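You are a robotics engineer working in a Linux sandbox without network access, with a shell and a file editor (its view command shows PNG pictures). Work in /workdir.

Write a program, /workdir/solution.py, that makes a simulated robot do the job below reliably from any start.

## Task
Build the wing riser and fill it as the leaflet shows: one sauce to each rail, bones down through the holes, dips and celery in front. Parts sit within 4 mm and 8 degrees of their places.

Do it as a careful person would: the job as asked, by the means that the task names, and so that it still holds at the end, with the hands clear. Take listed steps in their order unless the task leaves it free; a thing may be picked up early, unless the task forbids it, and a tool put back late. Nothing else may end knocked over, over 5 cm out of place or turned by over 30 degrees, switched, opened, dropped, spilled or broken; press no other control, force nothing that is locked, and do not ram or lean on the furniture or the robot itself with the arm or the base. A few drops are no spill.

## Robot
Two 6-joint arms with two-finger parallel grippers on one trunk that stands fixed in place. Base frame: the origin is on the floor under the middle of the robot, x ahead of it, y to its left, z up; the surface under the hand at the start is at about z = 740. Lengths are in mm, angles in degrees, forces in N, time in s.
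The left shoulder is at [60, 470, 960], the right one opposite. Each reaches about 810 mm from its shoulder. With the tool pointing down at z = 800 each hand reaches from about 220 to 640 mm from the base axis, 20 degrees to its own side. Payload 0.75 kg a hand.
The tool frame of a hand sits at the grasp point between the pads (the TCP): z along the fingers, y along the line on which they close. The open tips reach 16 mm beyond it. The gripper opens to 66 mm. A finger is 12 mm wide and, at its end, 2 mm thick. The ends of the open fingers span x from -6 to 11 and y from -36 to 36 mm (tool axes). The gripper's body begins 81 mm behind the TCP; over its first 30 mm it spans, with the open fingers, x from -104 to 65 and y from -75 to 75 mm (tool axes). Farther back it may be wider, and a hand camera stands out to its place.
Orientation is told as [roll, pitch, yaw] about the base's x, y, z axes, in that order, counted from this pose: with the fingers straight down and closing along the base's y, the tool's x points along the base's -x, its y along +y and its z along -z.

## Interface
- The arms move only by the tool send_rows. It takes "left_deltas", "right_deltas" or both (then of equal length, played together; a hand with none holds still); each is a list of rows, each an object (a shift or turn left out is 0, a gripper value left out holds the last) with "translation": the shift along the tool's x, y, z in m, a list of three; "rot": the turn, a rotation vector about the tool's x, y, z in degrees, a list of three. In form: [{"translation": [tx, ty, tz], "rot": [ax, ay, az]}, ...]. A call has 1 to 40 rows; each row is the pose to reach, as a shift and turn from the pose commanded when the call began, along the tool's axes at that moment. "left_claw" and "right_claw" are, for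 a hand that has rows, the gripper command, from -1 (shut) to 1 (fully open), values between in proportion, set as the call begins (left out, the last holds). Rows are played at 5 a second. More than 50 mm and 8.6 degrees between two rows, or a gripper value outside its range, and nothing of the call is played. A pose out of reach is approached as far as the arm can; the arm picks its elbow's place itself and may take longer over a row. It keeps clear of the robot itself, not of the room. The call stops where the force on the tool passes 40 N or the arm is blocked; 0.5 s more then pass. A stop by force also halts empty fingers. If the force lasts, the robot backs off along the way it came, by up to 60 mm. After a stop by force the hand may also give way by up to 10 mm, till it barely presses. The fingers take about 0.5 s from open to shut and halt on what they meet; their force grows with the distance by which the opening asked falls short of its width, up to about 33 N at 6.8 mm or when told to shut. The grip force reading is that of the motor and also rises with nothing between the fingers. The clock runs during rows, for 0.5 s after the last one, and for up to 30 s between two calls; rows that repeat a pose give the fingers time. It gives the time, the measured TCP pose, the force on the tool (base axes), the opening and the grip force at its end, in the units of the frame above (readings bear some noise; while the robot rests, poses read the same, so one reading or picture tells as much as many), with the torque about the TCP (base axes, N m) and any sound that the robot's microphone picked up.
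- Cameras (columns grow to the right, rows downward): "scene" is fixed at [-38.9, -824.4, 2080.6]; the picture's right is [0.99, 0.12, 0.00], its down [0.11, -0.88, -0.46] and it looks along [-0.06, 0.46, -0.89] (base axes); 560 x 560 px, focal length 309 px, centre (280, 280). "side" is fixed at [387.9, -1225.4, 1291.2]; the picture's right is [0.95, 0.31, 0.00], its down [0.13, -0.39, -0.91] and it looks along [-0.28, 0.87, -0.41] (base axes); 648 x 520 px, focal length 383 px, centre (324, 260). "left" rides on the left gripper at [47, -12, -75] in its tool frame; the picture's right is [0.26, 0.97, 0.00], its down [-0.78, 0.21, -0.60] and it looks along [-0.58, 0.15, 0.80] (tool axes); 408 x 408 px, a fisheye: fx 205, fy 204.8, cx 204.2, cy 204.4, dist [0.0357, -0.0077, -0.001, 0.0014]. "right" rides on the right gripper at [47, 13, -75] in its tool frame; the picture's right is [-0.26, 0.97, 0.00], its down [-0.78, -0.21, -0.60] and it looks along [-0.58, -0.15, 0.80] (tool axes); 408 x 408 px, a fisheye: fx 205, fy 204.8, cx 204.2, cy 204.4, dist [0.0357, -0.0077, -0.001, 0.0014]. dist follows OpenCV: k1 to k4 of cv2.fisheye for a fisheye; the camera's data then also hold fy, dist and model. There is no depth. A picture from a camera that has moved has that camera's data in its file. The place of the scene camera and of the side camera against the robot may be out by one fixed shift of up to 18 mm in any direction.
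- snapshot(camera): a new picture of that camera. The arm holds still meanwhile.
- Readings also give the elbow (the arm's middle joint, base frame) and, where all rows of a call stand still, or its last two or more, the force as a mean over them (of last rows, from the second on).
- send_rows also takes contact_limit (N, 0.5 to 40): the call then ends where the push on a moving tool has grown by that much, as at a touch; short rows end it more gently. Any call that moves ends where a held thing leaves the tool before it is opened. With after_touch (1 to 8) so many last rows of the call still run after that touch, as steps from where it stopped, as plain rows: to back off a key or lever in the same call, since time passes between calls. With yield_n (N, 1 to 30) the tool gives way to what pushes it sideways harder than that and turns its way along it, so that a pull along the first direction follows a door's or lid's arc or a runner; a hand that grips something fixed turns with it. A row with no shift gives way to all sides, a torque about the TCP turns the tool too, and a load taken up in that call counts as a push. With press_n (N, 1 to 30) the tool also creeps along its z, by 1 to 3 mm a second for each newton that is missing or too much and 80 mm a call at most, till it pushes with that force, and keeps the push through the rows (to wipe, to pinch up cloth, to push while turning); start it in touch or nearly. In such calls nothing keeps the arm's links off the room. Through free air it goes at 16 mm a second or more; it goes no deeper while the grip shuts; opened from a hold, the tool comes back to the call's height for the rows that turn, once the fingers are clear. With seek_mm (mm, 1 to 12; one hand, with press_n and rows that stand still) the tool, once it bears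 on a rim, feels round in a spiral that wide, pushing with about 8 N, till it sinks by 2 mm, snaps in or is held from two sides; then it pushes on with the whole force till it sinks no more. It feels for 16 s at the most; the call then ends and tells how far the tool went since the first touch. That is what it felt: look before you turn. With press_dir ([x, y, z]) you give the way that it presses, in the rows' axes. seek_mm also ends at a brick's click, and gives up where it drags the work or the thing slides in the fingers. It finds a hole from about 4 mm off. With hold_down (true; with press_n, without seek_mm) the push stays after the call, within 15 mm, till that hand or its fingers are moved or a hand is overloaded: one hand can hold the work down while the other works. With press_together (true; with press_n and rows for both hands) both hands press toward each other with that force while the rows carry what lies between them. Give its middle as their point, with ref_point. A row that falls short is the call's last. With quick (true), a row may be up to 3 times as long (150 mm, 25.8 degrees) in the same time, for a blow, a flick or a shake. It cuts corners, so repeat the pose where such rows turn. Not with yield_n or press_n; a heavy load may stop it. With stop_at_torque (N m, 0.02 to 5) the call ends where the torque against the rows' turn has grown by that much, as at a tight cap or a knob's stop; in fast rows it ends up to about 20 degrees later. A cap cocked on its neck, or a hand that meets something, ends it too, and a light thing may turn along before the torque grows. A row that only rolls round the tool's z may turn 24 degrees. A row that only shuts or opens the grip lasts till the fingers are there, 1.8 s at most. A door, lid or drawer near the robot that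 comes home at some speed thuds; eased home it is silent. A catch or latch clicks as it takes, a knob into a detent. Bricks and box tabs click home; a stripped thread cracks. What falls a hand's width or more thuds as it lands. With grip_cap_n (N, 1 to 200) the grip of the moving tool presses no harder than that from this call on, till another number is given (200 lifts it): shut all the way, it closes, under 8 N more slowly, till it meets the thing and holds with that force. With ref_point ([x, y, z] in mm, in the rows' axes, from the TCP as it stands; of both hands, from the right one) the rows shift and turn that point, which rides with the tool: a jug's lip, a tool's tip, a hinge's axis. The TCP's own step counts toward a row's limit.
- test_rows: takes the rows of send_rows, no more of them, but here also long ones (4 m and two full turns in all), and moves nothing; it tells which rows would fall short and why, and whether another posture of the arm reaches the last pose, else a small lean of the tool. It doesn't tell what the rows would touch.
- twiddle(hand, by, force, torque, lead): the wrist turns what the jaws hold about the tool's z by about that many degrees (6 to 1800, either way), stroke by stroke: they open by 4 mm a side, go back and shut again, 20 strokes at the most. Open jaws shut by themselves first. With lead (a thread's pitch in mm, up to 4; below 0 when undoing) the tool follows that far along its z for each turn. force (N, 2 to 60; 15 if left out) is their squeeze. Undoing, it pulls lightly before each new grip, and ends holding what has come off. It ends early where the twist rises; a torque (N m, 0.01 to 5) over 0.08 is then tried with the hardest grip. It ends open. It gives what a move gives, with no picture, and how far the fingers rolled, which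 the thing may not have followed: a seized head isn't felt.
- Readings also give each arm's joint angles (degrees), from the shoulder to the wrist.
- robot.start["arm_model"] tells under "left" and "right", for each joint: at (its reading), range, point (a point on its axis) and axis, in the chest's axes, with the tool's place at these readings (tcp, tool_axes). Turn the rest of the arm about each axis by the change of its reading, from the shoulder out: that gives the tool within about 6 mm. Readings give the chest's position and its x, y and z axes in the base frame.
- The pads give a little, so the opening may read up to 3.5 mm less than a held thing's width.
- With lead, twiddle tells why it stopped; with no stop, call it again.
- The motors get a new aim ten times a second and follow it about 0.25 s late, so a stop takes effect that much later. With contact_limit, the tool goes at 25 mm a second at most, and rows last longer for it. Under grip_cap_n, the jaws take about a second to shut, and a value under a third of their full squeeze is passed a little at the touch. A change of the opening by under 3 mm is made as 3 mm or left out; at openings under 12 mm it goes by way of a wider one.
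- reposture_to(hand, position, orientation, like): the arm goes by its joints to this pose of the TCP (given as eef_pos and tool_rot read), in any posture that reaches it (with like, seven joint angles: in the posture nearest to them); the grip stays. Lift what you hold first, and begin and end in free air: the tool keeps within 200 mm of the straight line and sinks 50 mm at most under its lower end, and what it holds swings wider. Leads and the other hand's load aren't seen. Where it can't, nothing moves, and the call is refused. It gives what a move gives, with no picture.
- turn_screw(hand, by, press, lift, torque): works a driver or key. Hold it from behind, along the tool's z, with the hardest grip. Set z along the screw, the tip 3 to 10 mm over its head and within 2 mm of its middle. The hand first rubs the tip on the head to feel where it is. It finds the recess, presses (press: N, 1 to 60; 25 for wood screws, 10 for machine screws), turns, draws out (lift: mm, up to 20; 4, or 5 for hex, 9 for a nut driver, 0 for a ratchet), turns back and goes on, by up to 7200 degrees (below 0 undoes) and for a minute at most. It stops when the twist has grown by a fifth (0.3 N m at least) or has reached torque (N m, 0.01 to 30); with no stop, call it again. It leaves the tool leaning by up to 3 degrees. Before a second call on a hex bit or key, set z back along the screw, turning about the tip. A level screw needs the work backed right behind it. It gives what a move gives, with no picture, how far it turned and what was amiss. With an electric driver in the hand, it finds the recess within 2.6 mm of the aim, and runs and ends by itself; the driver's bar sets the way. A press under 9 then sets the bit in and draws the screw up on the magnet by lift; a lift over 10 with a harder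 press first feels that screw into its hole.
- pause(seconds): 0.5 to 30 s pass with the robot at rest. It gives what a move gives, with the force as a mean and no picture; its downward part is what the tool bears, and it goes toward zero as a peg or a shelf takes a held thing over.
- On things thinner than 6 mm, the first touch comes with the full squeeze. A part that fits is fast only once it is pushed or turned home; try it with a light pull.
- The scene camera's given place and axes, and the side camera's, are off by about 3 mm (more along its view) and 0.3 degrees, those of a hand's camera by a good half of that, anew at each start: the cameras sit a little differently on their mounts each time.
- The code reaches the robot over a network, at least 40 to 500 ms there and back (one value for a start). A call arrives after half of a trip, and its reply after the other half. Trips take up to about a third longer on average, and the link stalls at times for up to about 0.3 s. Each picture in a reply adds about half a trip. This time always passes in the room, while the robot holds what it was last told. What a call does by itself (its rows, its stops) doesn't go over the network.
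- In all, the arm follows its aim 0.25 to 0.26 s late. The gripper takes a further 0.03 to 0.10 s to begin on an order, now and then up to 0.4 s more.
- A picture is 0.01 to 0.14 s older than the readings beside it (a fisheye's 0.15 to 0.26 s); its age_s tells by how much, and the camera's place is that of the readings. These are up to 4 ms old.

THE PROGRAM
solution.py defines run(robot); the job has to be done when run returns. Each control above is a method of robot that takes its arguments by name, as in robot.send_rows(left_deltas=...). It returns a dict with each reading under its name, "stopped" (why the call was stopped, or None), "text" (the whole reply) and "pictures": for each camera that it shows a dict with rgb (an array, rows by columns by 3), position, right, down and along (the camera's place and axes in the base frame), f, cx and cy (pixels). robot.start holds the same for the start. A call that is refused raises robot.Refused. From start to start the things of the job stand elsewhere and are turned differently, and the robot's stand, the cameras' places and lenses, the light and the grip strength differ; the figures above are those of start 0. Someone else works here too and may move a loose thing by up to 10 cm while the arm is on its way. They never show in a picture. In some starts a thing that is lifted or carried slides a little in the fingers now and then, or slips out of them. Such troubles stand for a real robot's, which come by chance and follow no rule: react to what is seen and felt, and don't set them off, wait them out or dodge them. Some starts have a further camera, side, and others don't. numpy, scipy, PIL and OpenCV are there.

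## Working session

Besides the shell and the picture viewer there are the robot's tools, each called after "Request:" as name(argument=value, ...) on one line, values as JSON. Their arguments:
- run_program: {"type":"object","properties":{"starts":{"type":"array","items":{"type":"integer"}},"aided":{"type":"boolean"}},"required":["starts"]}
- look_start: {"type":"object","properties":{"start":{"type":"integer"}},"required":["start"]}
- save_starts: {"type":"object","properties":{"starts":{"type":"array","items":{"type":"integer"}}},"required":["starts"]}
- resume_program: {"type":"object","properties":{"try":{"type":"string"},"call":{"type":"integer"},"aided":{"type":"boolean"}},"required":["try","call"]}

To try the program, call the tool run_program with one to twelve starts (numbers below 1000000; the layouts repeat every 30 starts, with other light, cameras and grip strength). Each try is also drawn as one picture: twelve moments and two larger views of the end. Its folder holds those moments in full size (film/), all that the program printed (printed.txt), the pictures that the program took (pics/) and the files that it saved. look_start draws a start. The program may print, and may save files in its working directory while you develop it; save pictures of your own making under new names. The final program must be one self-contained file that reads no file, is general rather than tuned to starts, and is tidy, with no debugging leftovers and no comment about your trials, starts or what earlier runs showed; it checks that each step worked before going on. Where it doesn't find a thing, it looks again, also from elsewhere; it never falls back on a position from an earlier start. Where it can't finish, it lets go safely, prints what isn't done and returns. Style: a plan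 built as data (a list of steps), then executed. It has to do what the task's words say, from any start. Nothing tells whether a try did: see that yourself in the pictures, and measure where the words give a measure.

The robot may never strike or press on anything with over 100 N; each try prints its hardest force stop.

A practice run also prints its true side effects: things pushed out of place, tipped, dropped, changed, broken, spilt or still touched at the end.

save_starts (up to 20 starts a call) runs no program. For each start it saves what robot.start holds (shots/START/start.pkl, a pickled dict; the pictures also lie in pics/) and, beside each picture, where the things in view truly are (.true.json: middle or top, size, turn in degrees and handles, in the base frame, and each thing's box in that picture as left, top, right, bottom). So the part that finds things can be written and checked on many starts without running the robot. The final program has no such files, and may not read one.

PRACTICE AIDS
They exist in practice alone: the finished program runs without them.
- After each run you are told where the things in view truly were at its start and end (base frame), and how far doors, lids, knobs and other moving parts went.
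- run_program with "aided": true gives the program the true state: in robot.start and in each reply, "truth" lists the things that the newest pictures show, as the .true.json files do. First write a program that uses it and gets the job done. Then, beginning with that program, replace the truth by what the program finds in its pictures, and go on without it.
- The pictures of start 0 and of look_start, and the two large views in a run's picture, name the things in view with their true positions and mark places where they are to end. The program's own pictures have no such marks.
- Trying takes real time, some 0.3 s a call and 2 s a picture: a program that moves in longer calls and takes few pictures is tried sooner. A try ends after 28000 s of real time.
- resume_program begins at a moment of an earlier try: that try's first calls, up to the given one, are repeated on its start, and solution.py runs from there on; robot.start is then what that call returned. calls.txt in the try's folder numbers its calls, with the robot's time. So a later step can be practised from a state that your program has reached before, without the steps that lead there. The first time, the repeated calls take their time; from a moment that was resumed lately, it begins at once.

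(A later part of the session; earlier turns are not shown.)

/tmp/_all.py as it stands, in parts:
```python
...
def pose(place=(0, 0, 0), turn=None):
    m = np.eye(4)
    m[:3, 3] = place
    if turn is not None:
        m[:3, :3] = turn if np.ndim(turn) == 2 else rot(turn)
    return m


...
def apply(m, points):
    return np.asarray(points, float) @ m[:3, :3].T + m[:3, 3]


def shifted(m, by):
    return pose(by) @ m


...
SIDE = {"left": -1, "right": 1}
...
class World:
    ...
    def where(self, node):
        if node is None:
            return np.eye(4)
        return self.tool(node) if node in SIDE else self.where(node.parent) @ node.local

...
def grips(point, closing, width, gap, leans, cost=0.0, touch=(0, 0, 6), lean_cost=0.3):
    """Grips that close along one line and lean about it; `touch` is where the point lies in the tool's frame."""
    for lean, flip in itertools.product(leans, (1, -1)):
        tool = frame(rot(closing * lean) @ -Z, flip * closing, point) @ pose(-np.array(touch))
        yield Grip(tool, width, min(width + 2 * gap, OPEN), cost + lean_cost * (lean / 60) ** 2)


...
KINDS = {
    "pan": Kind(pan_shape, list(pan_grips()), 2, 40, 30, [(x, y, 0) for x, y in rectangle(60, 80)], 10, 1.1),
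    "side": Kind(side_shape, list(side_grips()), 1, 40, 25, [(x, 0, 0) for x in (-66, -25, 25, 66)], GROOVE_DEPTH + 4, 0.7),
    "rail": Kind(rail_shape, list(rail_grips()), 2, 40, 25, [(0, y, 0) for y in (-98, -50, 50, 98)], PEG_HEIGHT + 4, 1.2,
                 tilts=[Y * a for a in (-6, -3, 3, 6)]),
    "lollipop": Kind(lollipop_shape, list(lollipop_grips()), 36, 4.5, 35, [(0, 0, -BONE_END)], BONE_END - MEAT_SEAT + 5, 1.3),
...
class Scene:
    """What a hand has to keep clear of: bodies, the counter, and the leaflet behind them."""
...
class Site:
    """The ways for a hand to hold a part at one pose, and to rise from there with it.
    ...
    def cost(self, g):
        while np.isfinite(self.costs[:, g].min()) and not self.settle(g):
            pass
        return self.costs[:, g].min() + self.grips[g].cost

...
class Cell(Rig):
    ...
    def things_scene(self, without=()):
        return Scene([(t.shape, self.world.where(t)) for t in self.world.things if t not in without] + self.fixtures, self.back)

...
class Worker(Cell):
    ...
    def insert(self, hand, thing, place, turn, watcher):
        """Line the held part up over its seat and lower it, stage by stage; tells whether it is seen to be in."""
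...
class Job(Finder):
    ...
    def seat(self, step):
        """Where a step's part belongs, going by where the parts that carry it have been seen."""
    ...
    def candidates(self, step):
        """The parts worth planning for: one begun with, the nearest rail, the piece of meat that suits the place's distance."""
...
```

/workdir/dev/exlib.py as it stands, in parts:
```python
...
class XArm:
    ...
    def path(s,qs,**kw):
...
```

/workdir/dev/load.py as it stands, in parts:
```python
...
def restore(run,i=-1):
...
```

View /tmp/v.png

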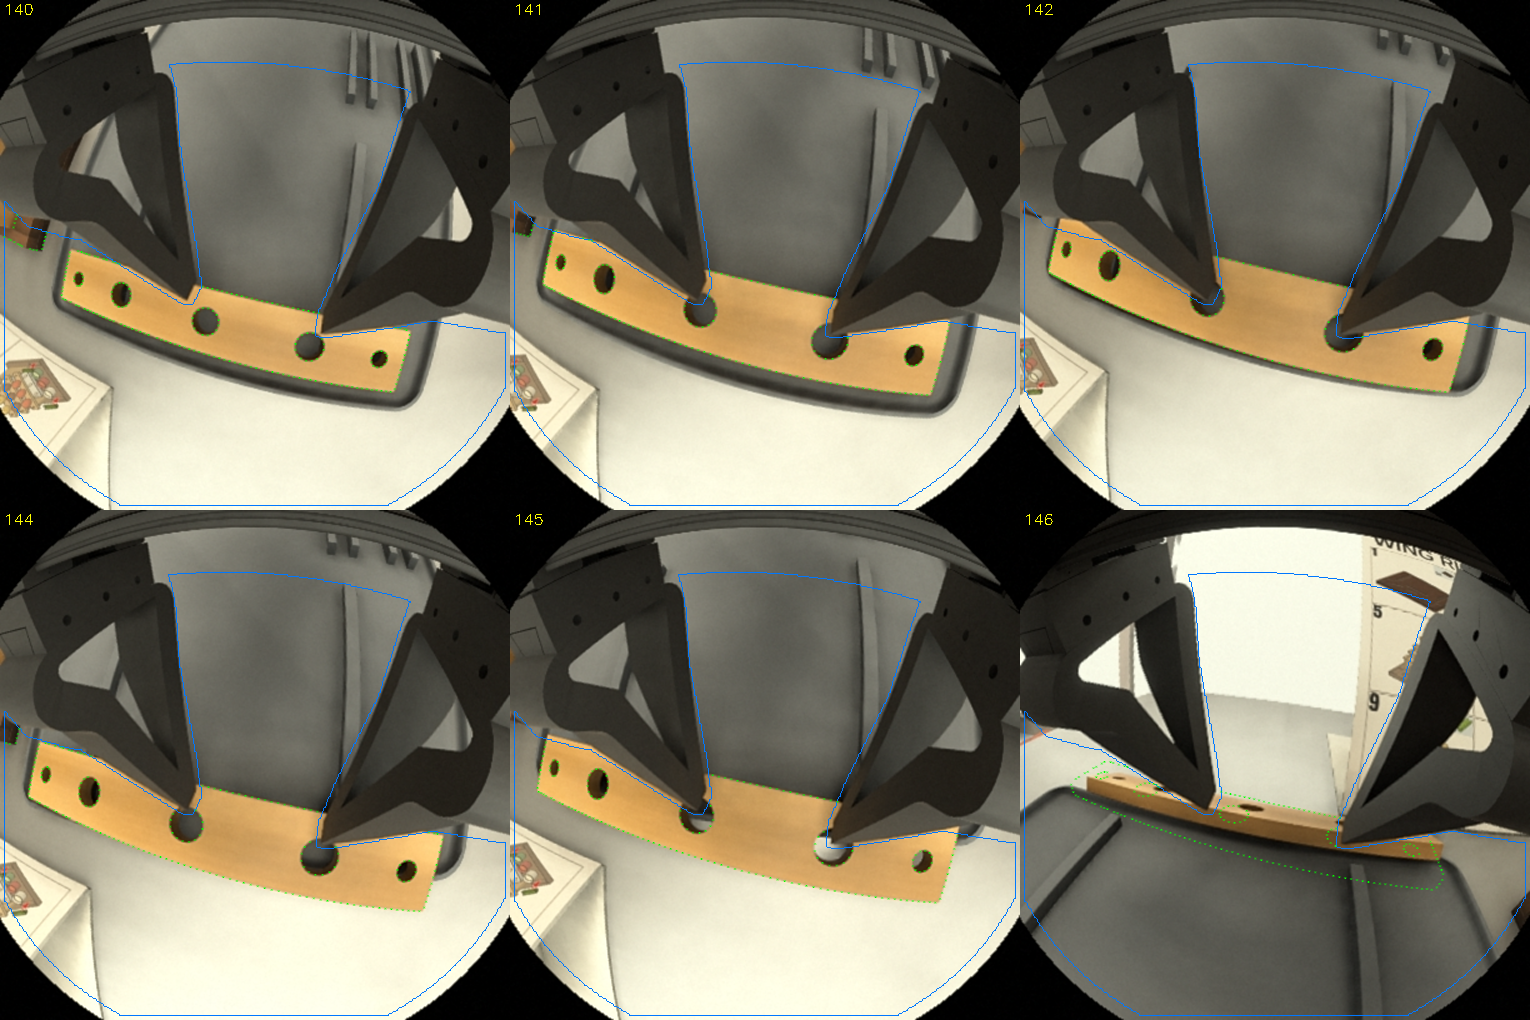

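```bash
cd /workdir/dev; cat > /tmp/lr.py <<'E'
import sys,time; sys.path.insert(0,'/workdir/dev')
from load import *
job=restore(sys.argv[1],int(sys.argv[2])); W=job.world; step=job.todo[0]; seat=job.seat(step)
t=job.candidates(step)[0]; k=KINDS[t.kind]; sc=job.things_scene([t]); print(W.where(t)[:3,3],seat[:3,3],job.back)
def desc(s,g): G=s.grips[g]; return '%.1f:w%d l%d y%d'%(s.cost(g),G.width,np.degrees(np.arctan2(G.pose[1,2],-G.pose[2,2])),apply(G.pose,8*Z)[1])
for h in SIDE:
  for nm,s in (('src',Site(W,h,t,W.where(t),25,sc)),('src bare',Site(W,h,t,W.where(t),25,Scene([]))),('dst',Site(W,h,t,shifted(seat,Z*k.drop),k.entry-k.drop,sc,k.tilts))):
    c=np.array([s.cost(g) for g in range(len(s.grips))]); ok=[g for g in np.argsort(c) if np.isfinite(c[g]) and s.grips[g].width<40]
    print(h,nm,len(ok),[desc(s,g) for g in ok[:12:2]])
E
python3 /tmp/lr.py 021_start60 13;  python3 /tmp/lr.py 021_start72 11; grep -n "STEP 5" -A3 ../runs/021_start{61,64,65,78,83,71,73,77}/log.txt | grep pick | cut -c1-150 | head -20
```

```text
[637.26 312.89 752.45] [589.15   0.01 850.01] 700.4370115670919
left src 70 ['2.8:w36 l6 y-45', '2.8:w36 l-6 y45', '2.8:w36 l6 y-30', '2.8:w36 l-6 y30', '2.8:w36 l0 y-45', '2.8:w36 l0 y45']
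left src bare 356 ['0.3:w36 l-24 y14', '0.3:w36 l24 y-14', '0.3:w36 l18 y-15', '0.3:w36 l-18 y15', '0.4:w36 l24 y0', '0.4:w36 l-24 y0']
left dst 92 ['1.4:w36 l54 y-75', '1.4:w36 l-59 y75', '1.4:w36 l59 y-60', '1.4:w36 l-59 y60', '1.5:w36 l-54 y75', '1.5:w36 l-66 y60']
right src 0 []
right src bare 0 []
right dst 140 ['0.5:w36 l-54 y30', '0.5:w36 l54 y-30', '0.6:w36 l48 y-45', '0.6:w36 l-54 y45', '0.6:w36 l54 y-45', '0.6:w36 l-48 y45']
[628.65 372.52 751.76] [602.98  60.53 830.11] 751.1330366039206
left src 338 ['0.1:w36 l24 y0', '0.1:w36 l-18 y0', '0.1:w36 l-24 y-15', '0.1:w36 l-18 y-15', '0.1:w36 l-12 y0', '0.1:w36 l-12 y-15']
left src bare 408 ['0.0:w36 l-18 y0', '0.0:w36 l18 y0', '0.0:w36 l-12 y0', '0.0:w36 l12 y0', '0.0:w36 l6 y15', '0.0:w36 l-6 y-15']
left dst 90 ['1.7:w36 l-41 y15', '1.8:w36 l36 y-30', '1.9:w36 l-41 y15', '2.0:w36 l41 y-30', '2.1:w36 l-36 y30', '2.5:w36 l29 y-45']
right src 0 []
right src bare 0 []
right dst 0 []
../runs/021_start61/log.txt-84-  c394 p143 t481 pick l cost 4.6 lean 24 at [ 0.  33.3 12.3]
../runs/021_start64/log.txt-66-  c334 p126 t507 pick l cost 7.5 lean 10 at [  0.  -28.9  18.9]
../runs/021_start65/log.txt-86-  c352 p150 t478 pick l cost 2.1 lean 42 at [ 0.  65.4 10.9]
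../runs/021_start78/log.txt-99-  c429 p194 t500 pick l cost 7.1 lean 12 at [ 0.  61.7 12.8]
../runs/021_start83/log.txt-75-  c353 p152 t434 pick l cost 3.7 lean 30 at [ 0.  19.  11.9]
../runs/021_start71/log.txt-60-  c281 p112 t463 pick l cost 1.2 lean 20 at [ -0.5 -29.   21.5]
../runs/021_start71/log.txt-65-  c294 p115 t486 pick l cost 1.3 lean 19 at [-0.5 29.  21.5]
../runs/021_start71/log.txt-70-  c310 p118 t510 pick l cost 5.7 lean 29 at [ -2.5 -29.   21.3]
../runs/021_start71/log.txt-76-  c328 p121 t539 pick l cost 6.3 lean 29 at [-8.5 29.  17.8]
../runs/021_start73/log.txt-88-  c398 p170 t587 pick l cost 1.2 lean 20 at [-0.5 29.  21.5]
../runs/021_start73/log.txt-93-  c416 p173 t615 pick l cost 1.4 lean 25 at [ -1.5 -29.   21.4]
../runs/021_start73/log.txt-99-  c434 p176 t640 pick l cost 5.5 lean 30 at [-2.5 29.  21.3]
../runs/021_start73/log.txt-105-  c450 p179 t662 pick l cost 7.3 lean 30 at [ -8.5 -29.   17.8]
../runs/021_start77/log.txt-95-  c385 p160 t511 pick l cost 1.2 lean 20 at [ -0.5 -29.   21.5]
../runs/021_start77/log.txt-99-  c399 p163 t531 pick l cost 1.3 lean 20 at [-0.5 29.  21.5]
../runs/021_start77/log.txt-104-  c414 p166 t548 pick l cost 5.0 lean 15 at [ -6.2 -29.   19.7]
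../runs/021_start77/log.txt-109-  c429 p169 t569 pick l cost 6.0 lean 30 at [-2.5 29.  21.3]
../runs/021_start77/log.txt-114-  c445 p172 t592 pick l cost 7.8 lean 30 at [ -2.5 -29.   21.3]
../runs/021_start77/log.txt-120-  c462 p175 t612 pick l cost 15.2 lean 30 at [ -2.5 -29.   21.3]
```

```bash
cd /workdir; for s in 75 85; do echo == $s; grep -v TEXT runs/021_start$s/log.txt | cut -c1-170 | head -62 | grep -v "no hand can\|cpu.* STEP 0 pan"; done
```

```text
== 75
  #0 c49 p13 t60 searched 9s  missing 14
  #1 c66 p18 t90 searched 5s  missing []
  c68 p18 t98 pick l cost 0.3 lean 30 at [62.5 -5.5 17.5]
    c78 p21 t111 took w2.4 f33.1 local [-0.  -0.2 -0.  -0.8  0.  -1.4]
  #3 c80 p22 t112 put l cost 0.3 tilt 0
    c90 p26 t131 over w off [-2.8  0.5 11.3] rot [-0.8 -0.5 -0. ] w2.4 F[ 1.  0. -1.]
    c93 p28 t135 over w off [ 1.5 -0.2 10.5] rot [-0.1 -0.1  0.1] w2.4 F[ 1.  0. -0.]
    c96 p30 t139 over w off [-0.2  1.8  7.7] rot [-0.3 -0.1 -0. ] w2.4 F[-2.  1. -0.]
  STOP 97 stopped in row 10 (left hand): the held thing left the tool; the commanded pose is now the measured one
  #4 c98 p30 t144 TROUBLE the left arm was stopped: stopped in row 10 (left hand): the held thing left the tool; the commanded pose is now the measured one
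  #5 c116 p34 t169 searched 0s [('pan', [4.0, 1.0, -178.0, 564.0, 122.0, 746.0])] missing []
== 85
  #0 c49 p13 t63 searched 9s  missing 14
  #1 c66 p18 t90 searched 5s  missing []
  c68 p18 t98 pick l cost 0.3 lean 30 at [-62.5   5.5  17.5]
    c78 p21 t112 took w2.5 f33.4 local [-0.  -0.3 -0.  -0.   0.  -0.4]
  #3 c80 p22 t113 put l cost 0.1 tilt 0
    c90 p26 t133 over w off [-0.6  1.4 11.4] rot [0.3 0.7 0.2] w2.5 F[-3.  2.  0.]
    c93 p28 t137 over w off [-0.3  0.8  7.9] rot [0.3 0.3 0.1] w2.5 F[-5.  3. -0.]
    c96 p30 t139 DOWN w off [ 1.7 -1.3  2.7] rot [ 1.3 -0.4  0.2] w2.5 F[-3.  4.  4.]
    c102 p34 t146 over w off [ 0.8 -0.4 15.1] rot [-0.2 -0.2  0.1] w2.5 F[-0.  1.  1.]
    c105 p36 t149 DOWN w off [ 0.9 -1.4  2.5] rot [ 1.1 -0.4  0.1] w2.5 F[-3.  3.  5.]
    c111 p40 t155 over w off [-0.6  0.2 11.9] rot [0.4 0.3 0. ] w2.5 F[-1.  1. -0.]
    c114 p42 t158 DOWN w off [ 0.3 -2.5  2.6] rot [ 0.8 -0.4 -0.1] w2.5 F[-3.  4.  6.]
    c120 p46 t164 over w off [-0.9  0.7  9.9] rot [0.3 0.7 0.1] w2.5 F[-3.  1. -0.]
    c123 p48 t168 over w off [ 1.4 -2.8 14.4] rot [-0.3 -0.7 -0.1] w2.5 F[ 0. -1.  1.]
    c126 p50 t172 over w off [-1.4 -0.2  8.1] rot [-0.1  0.5  0. ] w2.5 F[-2.  2.  1.]
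    c129 p52 t176 over w off [ 1.4 -0.9 12.4] rot [-0.1 -0.2 -0. ] w2.5 F[-0. -0. -0.]
    c132 p54 t180 over w off [ 0.6  0.1 10.6] rot [ 0.  -0.1  0.1] w2.5 F[0. 0. 0.]
    c135 p56 t183 DOWN w off [1.7 0.5 5.7] rot [ 2.  -0.9  0.4] w2.5 F[-4.  3.  7.]
  #4 c136 p56 t186 TROUBLE the pan doesn't go into its place
  #6 c144 p58 t201 put l cost 0.8 tilt 0
    c153 p62 t211 over w off [-1.2 -0.3 12.1] rot [0.1 0.2 0. ] w2.5 F[-2.  1. -0.]
    c156 p64 t215 over w off [ 0.8 -0.3  8.4] rot [-0.4  0.2 -0. ] w2.5 F[-2.  1. -0.]
    c159 p66 t217 DOWN w off [1.9 0.2 3.7] rot [ 1.2 -0.6 -0. ] w2.5 F[-3.  1.  4.]
    c165 p70 t224 over w off [-1.6  1.6 11. ] rot [ 0.6  0.3 -0.1] w2.5 F[-5.  3.  0.]
    c168 p72 t227 over w off [-0.7  0.9  9.6] rot [ 0.5  0.2 -0.2] w2.5 F[-4.  3. -0.]
    c171 p74 t231 over w off [ 0.9 -0.6 11.3] rot [-0.1 -0.3  0.3] w2.5 F[-3.  1.  0.]
    c174 p76 t235 over w off [-0.6  2.8  8.1] rot [-0.3  0.   0.1] w2.5 F[-4.  3.  0.]
    c177 p78 t239 over w off [-1.  -0.8  9.4] rot [ 0.2  0.  -0.6] w2.5 F[-4.  3.  1.]
    c180 p80 t243 over w off [-0.1  1.5 12.2] rot [1.5 0.2 0.1] w2.5 F[-4.  4.  0.]
    c183 p82 t246 over w off [ 0.8  0.1 10.5] rot [ 0.3 -0.4  0.2] w2.5 F[-3.  2.  0.]
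    c186 p84 t249 DOWN w off [ 1.7 -2.   5.5] rot [ 1.5 -0.5  0.1] w2.5 F[-8.  6.  8.]
    c192 p88 t256 over w off [-0.2  1.5 12.1] rot [0.3 0.1 0.2] w2.5 F[-4.  3.  0.]
    c195 p90 t259 over w off [-0.9 -0.5 10.8] rot [0.  0.2 0.1] w2.5 F[-5.  3. -0.]
    c198 p92 t262 DOWN w off [ 1.7 -3.5  5.4] rot [ 1.3 -0.6 -0.1] w2.5 F[-6.  6.  8.]
    c204 p96 t269 over w off [-0.3 -0.7 11.7] rot [ 0.1  0.2 -0.1] w2.5 F[-4.  3.  0.]
    c207 p98 t272 DOWN w off [ 1.5 -2.3  4.7] rot [ 1.1 -0.4  0.1] w2.5 F[-5.  4.  5.]
  #7 c208 p98 t275 TROUBLE the pan doesn't go into its place
  #9 c216 p100 t292 over cost 5.2 at [-62.5 -37.5  21. ]
    c232 p104 t313 took w2.5 f32.9 local [ 0.  -0.2  0.  -0.1  0.   2.6]
    c232 p104 t313 let go at w2.5
    c236 p106 t316 hold seen 1 of 2
  #10 c238 p106 t321 over cost 4.7 at [-62.5  38.4  15.1]
    c252 p110 t339 took w2.5 f32.7 local [-0.  -0.4  0.   0.8 -0.  -0.7]
    c252 p110 t339 let go at w2.5
    c256 p112 t342 hold seen 1 of 2
  #11 c258 p112 t348 over cost 2.7 at [-62.5 -22.1  16.4]
    c261 p113 t350 hold seen 0 of 1
  #12 c265 p114 t356 TROUBLE the pan is not where it was
    c272 p116 t368 hold seen 1 of 2
    c284 p120 t389 hold seen 1 of 2
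    c290 p122 t399 hold seen 1 of 2
```

```bash
cd /workdir; ls; wc -l src/*; ls dev; ls runs | tail -20; cat dev/mk.sh
```

```text
dev
pics
runs
shots
solution.py
src
start0
   156 src/a_geometry.py
   277 src/b_shapes.py
   223 src/c_vision.py
   211 src/d_world.py
    89 src/e_kinds.py
   253 src/f_planner.py
   161 src/g_rig.py
   132 src/h_cell.py
   192 src/i_worker.py
   287 src/j_finder.py
   275 src/k_job.py
  2256 total
bm.py
bm0.py
bmv.py
cm.py
crops.py
cu.py
dbg.py
dv.py
ed.py
ev.py
ex1.py
ex10.py
ex2.py
ex3.py
ex4.py
ex5.py
ex6.py
ex7.py
ex8.py
ex9.py
exlib.py
fitb.py
fitc.py
fs.py
lay.py
load.py
m1.py
m2.py
m3.py
m4.py
m5.py
m6.py
mk.sh
ms.py
only.py
sheet.py
st1.py
st2.py
t1.py
t10.py
t11.py
t12.py
t13.py
t14.py
t15.py
t16.py
t17.py
t2.py
t3.py
t4.py
t5.py
t6.py
t7.py
t8.py
t9.py
top.py
v0.py
019_start42
019_start48
020_start0
020_start11
020_start15
020_start18
020_start3
020_start4
021_start60
021_start61
021_start64
021_start65
021_start71
021_start72
021_start73
021_start75
021_start77
021_start78
021_start83
021_start85
#!/bin/bash
# mk.sh [experiment.py ...] : solution.py = src + experiment
cd /workdir; cat src/[a-z]_*.py > solution.py; for f in "$@"; do cat dev/$f >> solution.py; done; python3 -m py_compile solution.py && rm -rf __pycache__
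```

```bash
cd /workdir; cat src/e_kinds.py; cat src/i_worker.py
```

```text
# ---------------------------------------------------------------- how each kind of part is handled

Grip = namedtuple("Grip", "pose width opening cost")


def grips(point, closing, width, gap, leans, cost=0.0, touch=(0, 0, 6), lean_cost=0.3):
    """Grips that close along one line and lean about it; `touch` is where the point lies in the tool's frame."""
    for lean, flip in itertools.product(leans, (1, -1)):
        tool = frame(rot(closing * lean) @ -Z, flip * closing, point) @ pose(-np.array(touch))
        yield Grip(tool, width, min(width + 2 * gap, OPEN), cost + lean_cost * (lean / 60) ** 2)


def pan_grips():
    for touch, extra in ((11 * Z, 0), (15 * Z, 1.5)):
        for along in (-30, -15, 0, 15, 30):
            yield from grips((-62.5, along, 8), X, 3, 8, range(-60, 61, 10), cost=extra + (along / 40) ** 2, touch=touch)
        yield from grips((0, -82.5, 8), Y, 3, 8, range(-60, 61, 10), cost=extra + 1, touch=touch)


def side_grips():
    """By its faces, or across its top step if it lies flat."""
    spots = [(x, STEP_TOPS[int((x + 69) // STEP_RUN)] - 20) for x in (-54, -36, -10, 10, 36, 54)]
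    for x, z in spots + [(-50, 25), (50, 30), (50, 55)]:
        yield from grips((x, 0, z), Y, 9, 8, range(-180, 180, 12), cost=((x - 8) / 90) ** 2, lean_cost=0.05)
    for leans in (range(50, 131, 10), range(-130, -49, 10)):
        yield from grips((STEP_RUN, 0, 92), X, STEP_RUN, 5, leans, cost=4, touch=(3.5, 0, 13.5), lean_cost=0)


def rail_grips():
    """By its edges, more lightly if it lies on a flat top, or else with a fingertip in each of two neighbouring holes."""
    for y in range(-75, 76, 15):
        yield from grips((0, y, 5), X, 36, 5, range(-72, 73, 6), cost=(y / 80) ** 2, touch=8 * Z)
    for y in range(-60, 61, 30):
        yield from grips((0, y, 5), X, 36, 5, range(-40, 41, 10), cost=1.5 + (y / 80) ** 2, touch=(3.5, 0, 13.5))
    for y in (-HOLE_PITCH / 2, HOLE_PITCH / 2):
        yield from grips((0, y, RAIL_THICKNESS), Y, 48, 2.5, range(-30, 31, 5), cost=1, touch=(3.5, 0, 11), lean_cost=2)


def board_grips():
    """A fingertip in the middle pocket, the other before the board."""
    yield from grips((FRONT_X - 32.5, 0, 0), X, 19.5, 6, range(-30, 31, 5), touch=(3.5, 0, 12.5), lean_cost=6)


def lollipop_grips():
    """By the meat or by the bone."""
    yield from grips((0, 0, 0), Y, 2 * MEAT_RADIUS, 6, range(30, 131, 6), lean_cost=0)
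    yield from grips((0, 0, -37), Y, 9, 6, range(60, 151, 10), cost=0.2, touch=10 * Z, lean_cost=0)


def cup_grips():
    yield from grips((0, 0, 24), Y, 48.8, 6, range(0, 71, 7), touch=4 * Z, lean_cost=1.5)


def celery_grips():
    for x in (-25, -18, -9, 0, 9, 18, 25):
        yield from grips((x, 0, 7), Y, 18, 5, range(-96, 97, 4), cost=(x / 35) ** 2, touch=12 * Z)


# turns: how many turns about z leave it the same; squeeze: grip force; lift: how far it rises to come free;
# feet: its points that enter its place first; entry: how far over its place it is lined up; play: how closely;
# drop: how far over its place it is let go; tilts: turns from which it settles there by itself.
Kind = namedtuple("Kind", "shape grips turns squeeze lift feet entry play drop tilts", defaults=[0, ()])
KINDS = {
    "pan": Kind(pan_shape, list(pan_grips()), 2, 40, 30, [(x, y, 0) for x, y in rectangle(60, 80)], 10, 1.1),
    "side": Kind(side_shape, list(side_grips()), 1, 40, 25, [(x, 0, 0) for x in (-66, -25, 25, 66)], GROOVE_DEPTH + 4, 0.7),
    "rail": Kind(rail_shape, list(rail_grips()), 2, 40, 25, [(0, y, 0) for y in (-98, -50, 50, 98)], PEG_HEIGHT + 4, 1.2,
                 tilts=[Y * a for a in (-6, -3, 3, 6)]),
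    "lollipop": Kind(lollipop_shape, list(lollipop_grips()), 36, 4.5, 35, [(0, 0, -BONE_END)], BONE_END - MEAT_SEAT + 5, 1.3),
    "cup": Kind(cup_shape, list(cup_grips()), 36, 10, 25, [(x, y, 0) for x, y in rectangle(15, 15)], POCKET_DEPTH + 5, 1.1),
    "celery": Kind(celery_shape, list(celery_grips()), 2, 6, 25, [(x, 0, 0) for x in (-30, 30)], POCKET_DEPTH + 6, 1.3,
                   drop=POCKET_DEPTH, tilts=[X * a for a in (-18, -12, -6, 6, 12, 18)]),
}


def symmetries(kind):
    count = KINDS[kind].turns
    return np.array([pose(turn=Z * 360 * k / count) for k in range(count)])


def lift_of(thing):
    """How far a part has to rise to come free: of the tray, or of the board if it has been put there."""
    kind = KINDS[thing.kind]
    return kind.lift if thing.origin is None else max(kind.lift, kind.entry + 5)


def held_grip(thing):
    return thing.grip._replace(pose=inverse(thing.local), cost=0)


# ---------------------------------------------------------------- taking and putting down

# How far a part may move unseen: in the fingers (about and along the tool's axes), then when pushed or let go.
GRIPPED = (0.7, 2.5, 0.7, 1.5, 0.4, 1.5)
CARRIED = (0.2, 1.0, 0.2, 0.5, 0.1, 0.5)
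SLID = (2, 8, 2, 5, 0.5, 5)
NUDGED = (0.02, 0.02, 0.25, 0.8, 0.8, 0.02)
LET_GO = (1.5, 1.5, 1.0, 1.0, 1.0, 1.0)

# Where a part is to go: a function that gives its pose, and the things that carry it there.
Place = namedtuple("Place", "seat carriers")


class Lost(Trouble):
    """A part is not where it was thought to be."""

    def __init__(self, thing):
        super().__init__(f"the {thing} is not where it was")
        self.thing = thing


def in_tool_axes(local, sigmas):
    change = adjoint(inverse(local))
    return change @ spread_of(*sigmas) @ change.T


def miss(thing, where, seat):
    """How far a part is from its seat: sideways, upward, and in degrees."""
    off = where[:3, 3] - seat[:3, 3]
    if KINDS[thing.kind].turns > 2:
        return np.hypot(*off[:2]), off[2], angle(where[:3, 2], seat[:3, 2])
    turns = [np.linalg.norm(rotvec((inverse(seat @ turn) @ where)[:3, :3])) for turn in symmetries(thing.kind)]
    return np.hypot(*off[:2]), off[2], min(turns)


class Worker(Cell):
    """Takes parts, passes them from hand to hand and puts them down, looking as it goes."""

    def close_on(self, hand, thing, grip, squeeze):
        """Shut the fingers on a thing that lies somewhere or that the other hand holds."""
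        def tool(by):
            return backed(self.world.where(thing) @ grip.pose, by)

        self.set_fingers(hand, grip.opening)
        self.travel(hand, tool(BACK_OFF))
        if not self.look(hand, thing):
            raise Lost(thing)
        self.settle(hand, tool(BACK_OFF), 3.5, up_and_down=5)
        self.glide(hand, tool(20))
        self.look(hand, thing)
        self.settle(hand, tool(20), (grip.opening - grip.width) / 3.5, up_and_down=4)
        self.glide(hand, tool(0))
        self.look(hand, thing)
        self.settle(hand, tool(0), 1.6, tries=3, up_and_down=1.8)
        self.set_fingers(hand, 0, squeeze)
        if not max(grip.width - 6, 0.8) < self.world.widths[hand] < grip.width + 4.5:
            thing.misses.append(grip.pose)
            self.world.loosen(thing, spread_of(*LET_GO))
            self.let_go(hand, grip)
            raise Trouble(f"the fingers miss the {thing}")

    def take(self, hand, thing, grip):
        world = self.world
        self.close_on(hand, thing, grip, KINDS[thing.kind].squeeze)
        if thing.origin is None:
            thing.origin = world.where(thing)
        local = inverse(world.tool(hand)) @ world.where(thing)
        pads = local @ grip.pose
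        local = shifted(turned(local, np.cross(pads[:3, 1], Y) / RAD, pads[:3, 3]), -Y * pads[1, 3])
        world.put(thing, hand, local, in_tool_axes(local, GRIPPED))
        thing.grip = grip

    def let_go(self, hand, grip):
        self.set_fingers(hand, grip.opening)
        self.withdraw(hand, backed(self.world.tool(hand)))

    def check_hold(self, hand, *beside, watcher=None):
        """See how the part sits in the fingers, where it may have slid or swung; gives what was seen."""
        world, thing = self.world, self.world.held(hand)
        if not world.grasps(hand):
            raise Lost(thing)
        pictures = {eye: self.picture(eye) for eye in (hand, watcher) if eye}

        def rate(local, sigmas, handicap):
            thing.local = local
            fits = [world.compare(eye, picture, thing, in_tool_axes(local, sigmas))[0] for eye, picture in pictures.items()]
            return sum(fit.seen * (fit.edges - 0.3 - handicap) * fit.inside for fit in fits), local, sigmas, max(fit.edges for fit in fits)

        before = thing.local
        options = [rate(before, CARRIED, 0), rate(before, SLID, 0.2 if thing.kind == "cup" else 0.07)]
        if max(option[3] for option in options) < 0.6:
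            swung = [rate(turned(before, Y * swing, 8 * Z), SLID, 0.2) for swing in range(-112, 113, 16)]
            options += [option for option in swung if option[3] > 0.65]
        _, thing.local, sigmas, _ = max(options, key=lambda option: option[0])
        world.loosen(thing, in_tool_axes(thing.local, sigmas))
        return [other for eye, picture in pictures.items() for other in self.look(eye, *beside, thing, picture=picture)]

    def pick_up(self, hand, thing, grip):
        lift = lift_of(thing)
        self.rest(OTHER[hand])
        self.take(hand, thing, grip)
        self.withdraw(hand, shifted(self.world.tool(hand), Z * lift))
        self.check_hold(hand)

    def hand_over(self, giver, thing, grip, meeting_pose):
        given = thing.grip
        self.travel(giver, meeting_pose @ inverse(thing.local))
        self.check_hold(giver)
        self.take(OTHER[giver], thing, grip)
        self.let_go(giver, given)
        self.check_hold(OTHER[giver], watcher=giver)
        self.rest(giver)

    def draw_nearer(self, board, distance):
        """Slide the board toward the robot by its front edge."""
        world, where = self.world, self.world.where(board)
        pull = -where[:3, 0] * distance
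        cost, hand, grip = min(((grip.cost + strain(world, hand, np.array([tool, backed(tool), shifted(tool, pull)])).max(), hand, grip)
                                for grip in board_grips() for tool in [where @ grip.pose] for hand in SIDE), key=lambda way: way[0])
        around = Scene([(t.shape, world.where(t)) for t in world.things if board not in (t, t.parent)], floor=-np.inf)
        if np.isinf(cost) or pull[0] > -0.8 * distance or around.clearance(apply(shifted(where, pull), board.shape.cloud), 4) < 4:
            raise Trouble("the board can't be drawn nearer")
        self.rest(OTHER[hand])
        self.close_on(hand, board, grip, 40)
        board.origin, before = where, world.tool(hand)
        self.glide(hand, shifted(before, pull), pace=4, free=False)
        board.local = shifted(board.local, (world.tool(hand) - before)[:3, 3] * [1, 1, 0])
        world.loosen(board, spread_of(0.02, 0.02, 2, 3, 3, 0.1))
        self.glide(hand, world.tool(hand), free=False)
        self.let_go(hand, grip)
        if not self.look(hand, board):
            raise Lost(board)

    def insert(self, hand, thing, place, turn, watcher):
        """Line the held part up over its seat and lower it, stage by stage; tells whether it is seen to be in."""
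        world, kind = self.world, KINDS[thing.kind]

        def readings(height):
            return self.readings_for(hand, shifted(place.seat() @ turn, Z * height) @ inverse(thing.local))

        def stray():
            """How far the part's feet are off sideways, how high the highest is, how far it leans, and what is seen."""
            seen = self.check_hold(hand, *place.carriers, watcher=watcher)
            where, seat = world.where(thing), place.seat() @ turn
            off = apply(where, kind.feet) - apply(seat, kind.feet)
            return np.hypot(off[:, 0], off[:, 1]).max(), off[:, 2].max(), angle(where[:3, 2], seat[:3, 2]), seen

        seen = stray()[3]
        if place.carriers and not set(place.carriers) & set(seen):
            raise Lost(place.carriers[0])
        for k in range(8):
            self.run_in(hand, readings(kind.entry + 3 * (k == 0)), readings(kind.entry) - readings(kind.entry + 10))
            sideways, height, tilt, seen = stray()
            if thing in seen and sideways < kind.play * (1 + k / 12) and height < kind.entry + 6 and tilt < 2:
                break
        if thing not in seen or sideways > 3.5:
            raise Trouble(f"the {thing} can't be lined up")
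        above = world.tool(hand)
        for aim in [*np.arange(kind.entry - 10, kind.drop + 3, -13), kind.drop - 2.5]:
            self.run_on(hand, [readings(aim)])
            world.moved(hand, world.joints[hand], shaken=aim < kind.drop)
            world.loosen(self.board, spread_of(*NUDGED))
            sideways, height, tilt, _ = stray()
            depth = max(kind.entry - 15 - aim, 0)
            if sideways > 3.5 + depth / 10 or height > aim + 5.5 or tilt > 5 + depth / 7:
                self.withdraw(hand, shifted(above, Z * 10))
                return False
        return True

    def put_down(self, hand, thing, place, turn):
        """Bring the held part over its seat, with the other hand's camera looking on, and let go once it is in."""
        world, kind, seat = self.world, KINDS[thing.kind], place.seat()
        self.travel(hand, shifted(seat @ turn, Z * (kind.entry + 14)) @ inverse(thing.local))
        own, low = unit(seat[:3, 3] - world.camera(hand)[:3, 3]), 3 * (kind.turns > 2)
        sights = (apply(seat, kind.feet)[:, None] + AROUND + Z * (kind.entry - 2)).reshape(-1, 3)
        watching = self.go_and_see(OTHER[hand], sights, 190, lambda ways: -3 * (ways @ own) ** 2 - low * ways[:, 2] ** 2)
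        watcher = OTHER[hand] if watching else None
        if not any(self.insert(hand, thing, place, turn, watcher) for _ in range(4)):
            raise Trouble(f"the {thing} doesn't go into its place")
        self.set_fingers(hand, thing.grip.opening)
        if kind.drop:
            world.put(thing, None, place.seat() @ min(symmetries(thing.kind), key=lambda other: np.abs(other - turn)[:3, :3].sum()),
                      spread_of(4, 2, 2, 1.5, 1.5, 1))
        world.attach(thing, self.board if place.carriers else None)
        world.loosen(thing, spread_of(*LET_GO))
        self.withdraw(hand, backed(world.tool(hand)))
        seen = [other for eye in (hand, watcher) if eye for other in self.look(eye, *place.carriers, thing)]
        self.rest(OTHER[hand])
        if thing not in seen:
            raise Lost(thing)
```

```bash
cd /workdir; cat src/k_job.py
```

```text
# ---------------------------------------------------------------- the job

Step = namedtuple("Step", "kind colour place")
Way = namedtuple("Way", "cost thing hand grip turn taking meeting_pose")
FOOD = ("lollipop", "cup", "celery")


class Missing(Trouble):
    """A part that a step needs has not been found."""


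def build_plan(board):
    """The leaflet's steps, with each part's place on the board; of like places, the one hardest to reach comes first."""
    def hardest_first(places):
        return sorted(places, key=lambda place: -min(np.linalg.norm(apply(board, place) - shoulder(hand)) for hand in SIDE))

    rails = [np.array([RISER_X + (k - 1) * STEP_RUN, 0, top - GROOVE_DEPTH]) for k, top in enumerate(STEP_TOPS)]
    plan = [("pan", None, (RISER_X, 0, 0))]
    plan += [("side", None, (RISER_X, y, -GROOVE_DEPTH)) for y in (-GROOVE_Y, GROOVE_Y)]
    plan += [("rail", None, place) for place in rails]
    for colour, rail in zip(("yellow", "brown", "red"), rails[::-1]):
        holes = [rail + (0, k * HOLE_PITCH, RAIL_THICKNESS + MEAT_SEAT) for k in (0, 1, -1)]
        plan += [("lollipop", colour, place) for place in hardest_first(holes)]
    plan += [("cup", colour, (FRONT_X, k * POCKET_PITCH, -POCKET_DEPTH)) for k, colour in ((1, "pale"), (0, "red"), (-1, "green"))]
    plan += [("celery", None, (FRONT_X, y, -POCKET_DEPTH)) for y in (CELERY_Y, -CELERY_Y)]
    return [Step(kind, colour, pose(place)) for kind, colour, place in plan]


class Job(Finder):
    """Chooses a part, a hand and a grip for each step, and carries it out."""

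    def __init__(self, robot):
        super().__init__(robot)
        self.todo = build_plan(pose())

    def placed(self, kind):
        return [thing for thing in self.world.things if thing.kind == kind and thing.step]

    def carriers(self, step):
        if step.kind == "rail":
            return self.placed("side")
        if step.kind == "lollipop":
            return [rail for rail in self.placed("rail") if abs(rail.step.place[0, 3] - step.place[0, 3]) < 1]
        return [self.board]

    def seat(self, step):
        """Where a step's part belongs, going by where the parts that carry it have been seen."""
        place = step.place
        if step.kind == "rail":
            right, left = [apply(side.local @ inverse(side.step.place), place[:3, 3] + Y * side.step.place[1, 3])
                           for side in sorted(self.carriers(step), key=lambda side: side.step.place[1, 3])]
            place = frame(Z, left - right, (left + right) / 2)
        if step.kind == "lollipop":
            rail = self.carriers(step)[0]
            holes = apply(rail.local, [(0, k * HOLE_PITCH, RAIL_THICKNESS + MEAT_SEAT) for k in (-1, 0, 1)])
            place = pose(min(holes, key=lambda hole: np.linalg.norm(hole - place[:3, 3])))
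        return self.world.where(self.board) @ place

    def in_place(self, thing, step):
        sideways, height, tilt = miss(thing, self.world.where(thing), self.seat(step))
        return thing.parent not in SIDE and sideways < (5 if thing.kind == "celery" else 4) and abs(height) < 3.5 and tilt < 9

    # ------------------------------------------------------------ choosing

    def candidates(self, step):
        """The parts worth planning for: one begun with, the nearest rail, the piece of meat that suits the place's distance."""
        world = self.world
        free = [t for t in world.things if (t.kind, t.colour) == step[:2] and not t.step]
        if not free:
            raise Missing(f"no {step.kind} is found")
        begun = [thing for thing in free if thing.origin is not None or self.in_place(thing, step)]
        if begun:
            return [max(begun, key=lambda thing: (thing.parent in SIDE, self.in_place(thing, step)))]
        if step.kind == "rail":
            return [min(free, key=lambda thing: world.where(thing)[0, 3])]
        if step.kind == "lollipop":
            def far(where):
                return np.linalg.norm(where[:3, 3] - shoulder("right"))
            rank = sum(far(self.seat(other)) < far(self.seat(step)) - 1 for other in self.todo if other[:2] == step[:2])
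            return [sorted(free, key=lambda thing: far(world.where(thing)))[min(rank, len(free) - 1)]]
        return free

    def best_way(self, thing, seat, where=None, both_hands=True):
        """How a part gets to a seat from where it is, or from another pose: with one hand, or with both in turn."""
        world, kind, scene = self.world, KINDS[thing.kind], self.things_scene([thing])
        held = thing.parent if thing.parent in SIDE and where is None else None
        sources = [Hold(thing)] if held else [
            Site(world, hand, thing, world.where(thing) if where is None else where, lift_of(thing), scene) for hand in SIDE]
        targets = {hand: Site(world, hand, thing, shifted(seat, Z * kind.drop), kind.entry - kind.drop, scene, kind.tilts, hand == held)
                   for hand in SIDE}
        ways = []
        for source in sources:
            cost, g = choose_grip(source, targets[source.hand])
            ways.append(Way(cost, thing, source.hand, source.grip(g), targets[source.hand].turn(g), None, None))
        for source in sources if both_hands and thing.kind != "cup" and min(way.cost for way in ways) > 2 else ():
            cost, g, taking, meeting_pose = choose_handover(world, thing, source, targets[OTHER[source.hand]], scene)
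            ways.append(Way(cost + 2, thing, source.hand, source.grip(g), None, taking, meeting_pose))
        return min(ways, key=lambda way: way.cost)

    def out_of_reach(self, thing, seat):
        """Whether the board has to be drawn nearer for this rail's seat."""
        kind, scene = KINDS[thing.kind], self.things_scene([thing])
        return thing.kind == "rail" and self.board.origin is None and thing.parent is None and all(
            np.isinf(choose_grip(Site(self.world, hand, thing, seat, kind.entry, scene, kind.tilts))[0]) for hand in SIDE)

    def stations(self, thing):
        """Free places to set a part down on its way: where it or its like came from, or at the board's front."""
        def on_board(place):
            return Place(lambda: self.world.where(self.board) @ place, [self.board])

        if thing.parent in SIDE:
            yield Place(thing.origin.copy, [])
        for step in self.todo if thing.kind == "cup" else ():
            if step.kind == "cup" and step.colour != thing.colour:
                yield on_board(step.place)
            if step.kind == "celery":
                yield from (on_board(shifted(step.place, (x, 0, POCKET_DEPTH))) for x in (0, -15, 15))
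        for other in self.placed("cup" if thing.kind == "celery" else thing.kind):
            for yaw in (0, 45, 90, 135) if thing.kind == "celery" else (0,):
                if other.origin is not None:
                    yield Place((other.origin @ pose(turn=Z * yaw)).copy, [])

    def station(self, thing, seat):
        """The best place from which a part that can't go straight to its seat can be taken anew."""
        best, least = None, np.inf
        for place in self.stations(thing):
            cost = self.best_way(thing, place.seat(), both_hands=False).cost
            if cost < least:
                cost += self.best_way(thing, seat, place.seat()).cost
            if cost < least:
                best, least = place, cost
            if least < (1 if thing.kind == "cup" else 4):
                break
        if best is None:
            raise Trouble(f"no hand can bring the {thing} to its place")
        return best

    # ------------------------------------------------------------ doing

    def bring(self, thing, place):
        """Carry a part to a place, planning anew from how it sits in the fingers."""
        for _ in range(4):
            way = self.best_way(thing, place.seat())
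            if np.isinf(way.cost):
                break
            if thing.parent not in SIDE:
                self.pick_up(way.hand, thing, way.grip)
            elif way.taking:
                self.hand_over(way.hand, thing, way.taking, way.meeting_pose)
            else:
                return self.put_down(way.hand, thing, place, way.turn)
        raise Trouble(f"the {thing} can't be brought to its place as it is")

    def carry_out(self, step):
        place, things = Place(functools.partial(self.seat, step), self.carriers(step)), self.candidates(step)
        thing = things[0]
        if not self.in_place(thing, step):
            cost, thing = min((self.best_way(thing, place.seat()) for thing in things), key=lambda way: way.cost)[:2]
            if np.isinf(cost) and self.out_of_reach(thing, place.seat()):
                self.draw_nearer(self.board, 36)
                cost = self.best_way(thing, place.seat()).cost
            if np.isinf(cost):
                self.bring(thing, self.station(thing, place.seat()))
            self.bring(thing, place)
            if not self.in_place(thing, step):
                raise Trouble(f"the {thing} doesn't sit in its place")
        self.world.attach(thing, self.board)
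        thing.step = step

    def recover(self, trouble):
        """Bring the hands clear, see what they still hold, and find what has gone."""
        world, lost = self.world, trouble.thing if isinstance(trouble, Lost) else None
        for hand in sorted(SIDE, key=lambda hand: bool(world.held(hand))):
            thing = world.held(hand)
            if thing and not world.grasps(hand):
                self.forget(thing, self.seat(self.todo[0]))
                self.withdraw(hand, shifted(world.tool(hand), Z * 40))
            self.come_clear(hand)
        if lost and (lost is self.board or lost.step):
            self.find_board_again()
        elif lost in world.things and lost.parent not in SIDE:
            self.forget(lost)
        if isinstance(trouble, Missing):
            self.find_parts(self.free_hands(world.where(self.board)[:3, 3]), astray=True)
        elif self.missing and self.missing[-1].hunches:
            self.find_again(self.missing[-1])
        for hand in SIDE:
            if world.held(hand):
                self.rest(OTHER[hand])
                watching = self.go_and_see(OTHER[hand], world.tool(hand)[:3, 3], 190, lambda ways: 3 * (ways @ world.tool(hand)[:3, 1]) ** 2)
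                self.check_hold(hand, watcher=OTHER[hand] if watching else None)
                self.rest(OTHER[hand])

    def insist(self, action, *arguments):
        """Try an action, and after each trouble recover and try again."""
        trouble = None
        for _ in range(8):
            try:
                if trouble:
                    self.recover(trouble)
                return action(*arguments)
            except Trouble as error:
                if isinstance(error, Missing) and isinstance(trouble, Missing):
                    raise
                trouble = error
        raise trouble

    def inspect(self):
        """Look at the finished riser from both sides; what doesn't sit in its place goes back into the plan."""
        world, spot = self.world, apply(self.world.where(self.board), [0, 0, 40])
        parts = [thing for thing in world.things if thing.step]
        for thing in parts:
            thing.views = 1
            world.loosen(thing, spread_of(*LET_GO))
        for hand in SIDE:
            for swing in (-50, 30):
                picture = self.survey(hand, spot, swing, 240)
                if picture:
                    self.view(hand, picture, spot)
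            self.rest(hand)
        for thing in parts:
            if thing.kind in FOOD and not self.in_place(thing, thing.step):
                self.todo.append(thing.step)
                thing.step = None

    def take_stock(self):
        """Find the board, the parts and their trays, and lay the plan out for them."""
        world = self.world
        for hand in SIDE:
            self.rest(hand)
        self.find_board(SIDE)
        self.find_parts(SIDE)
        self.find_trays()
        self.back = max(apply(world.where(thing), thing.shape.cloud)[:, 0].max() for thing in world.things) + 45
        self.todo = build_plan(world.where(self.board))

    def work(self):
        self.insist(self.take_stock)
        for _ in range(2):
            while self.todo:
                self.insist(self.carry_out, self.todo[0])
                self.todo.pop(0)
            self.insist(self.inspect)
            if not self.todo:
                return

    def set_free(self, hand):
        """Put back what the hand holds, or else lower it till it is nearly down, and take the hand away."""
        world, thing = self.world, self.world.held(hand)
        if thing:
            try:
                self.bring(thing, Place(thing.origin.copy, []))
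            except Trouble:
                if thing.parent == hand:
                    room = self.scene(hand).clearance(apply(world.where(thing), thing.shape.cloud), 300)
                    self.glide(hand, shifted(world.tool(hand), -Z * room), pace=8, free=False)
                    self.let_go(hand, thing.grip)
                    world.attach(thing, None)
        self.come_clear(hand)
        self.rest(hand)


def run(robot):
    job = Job(robot)
    try:
        job.work()
    except Trouble as trouble:
        print(f"Stopped: {trouble}.")
    for hand in SIDE:
        try:
            job.set_free(hand)
        except Trouble as trouble:
            print(f"The {hand} hand stays where it is: {trouble}.")
    left = [" ".join(filter(None, (step.colour, step.kind))) for step in job.todo]
    print("Not done: " + ", ".join(left) + "." if left else "The wing riser is built and filled.")
```

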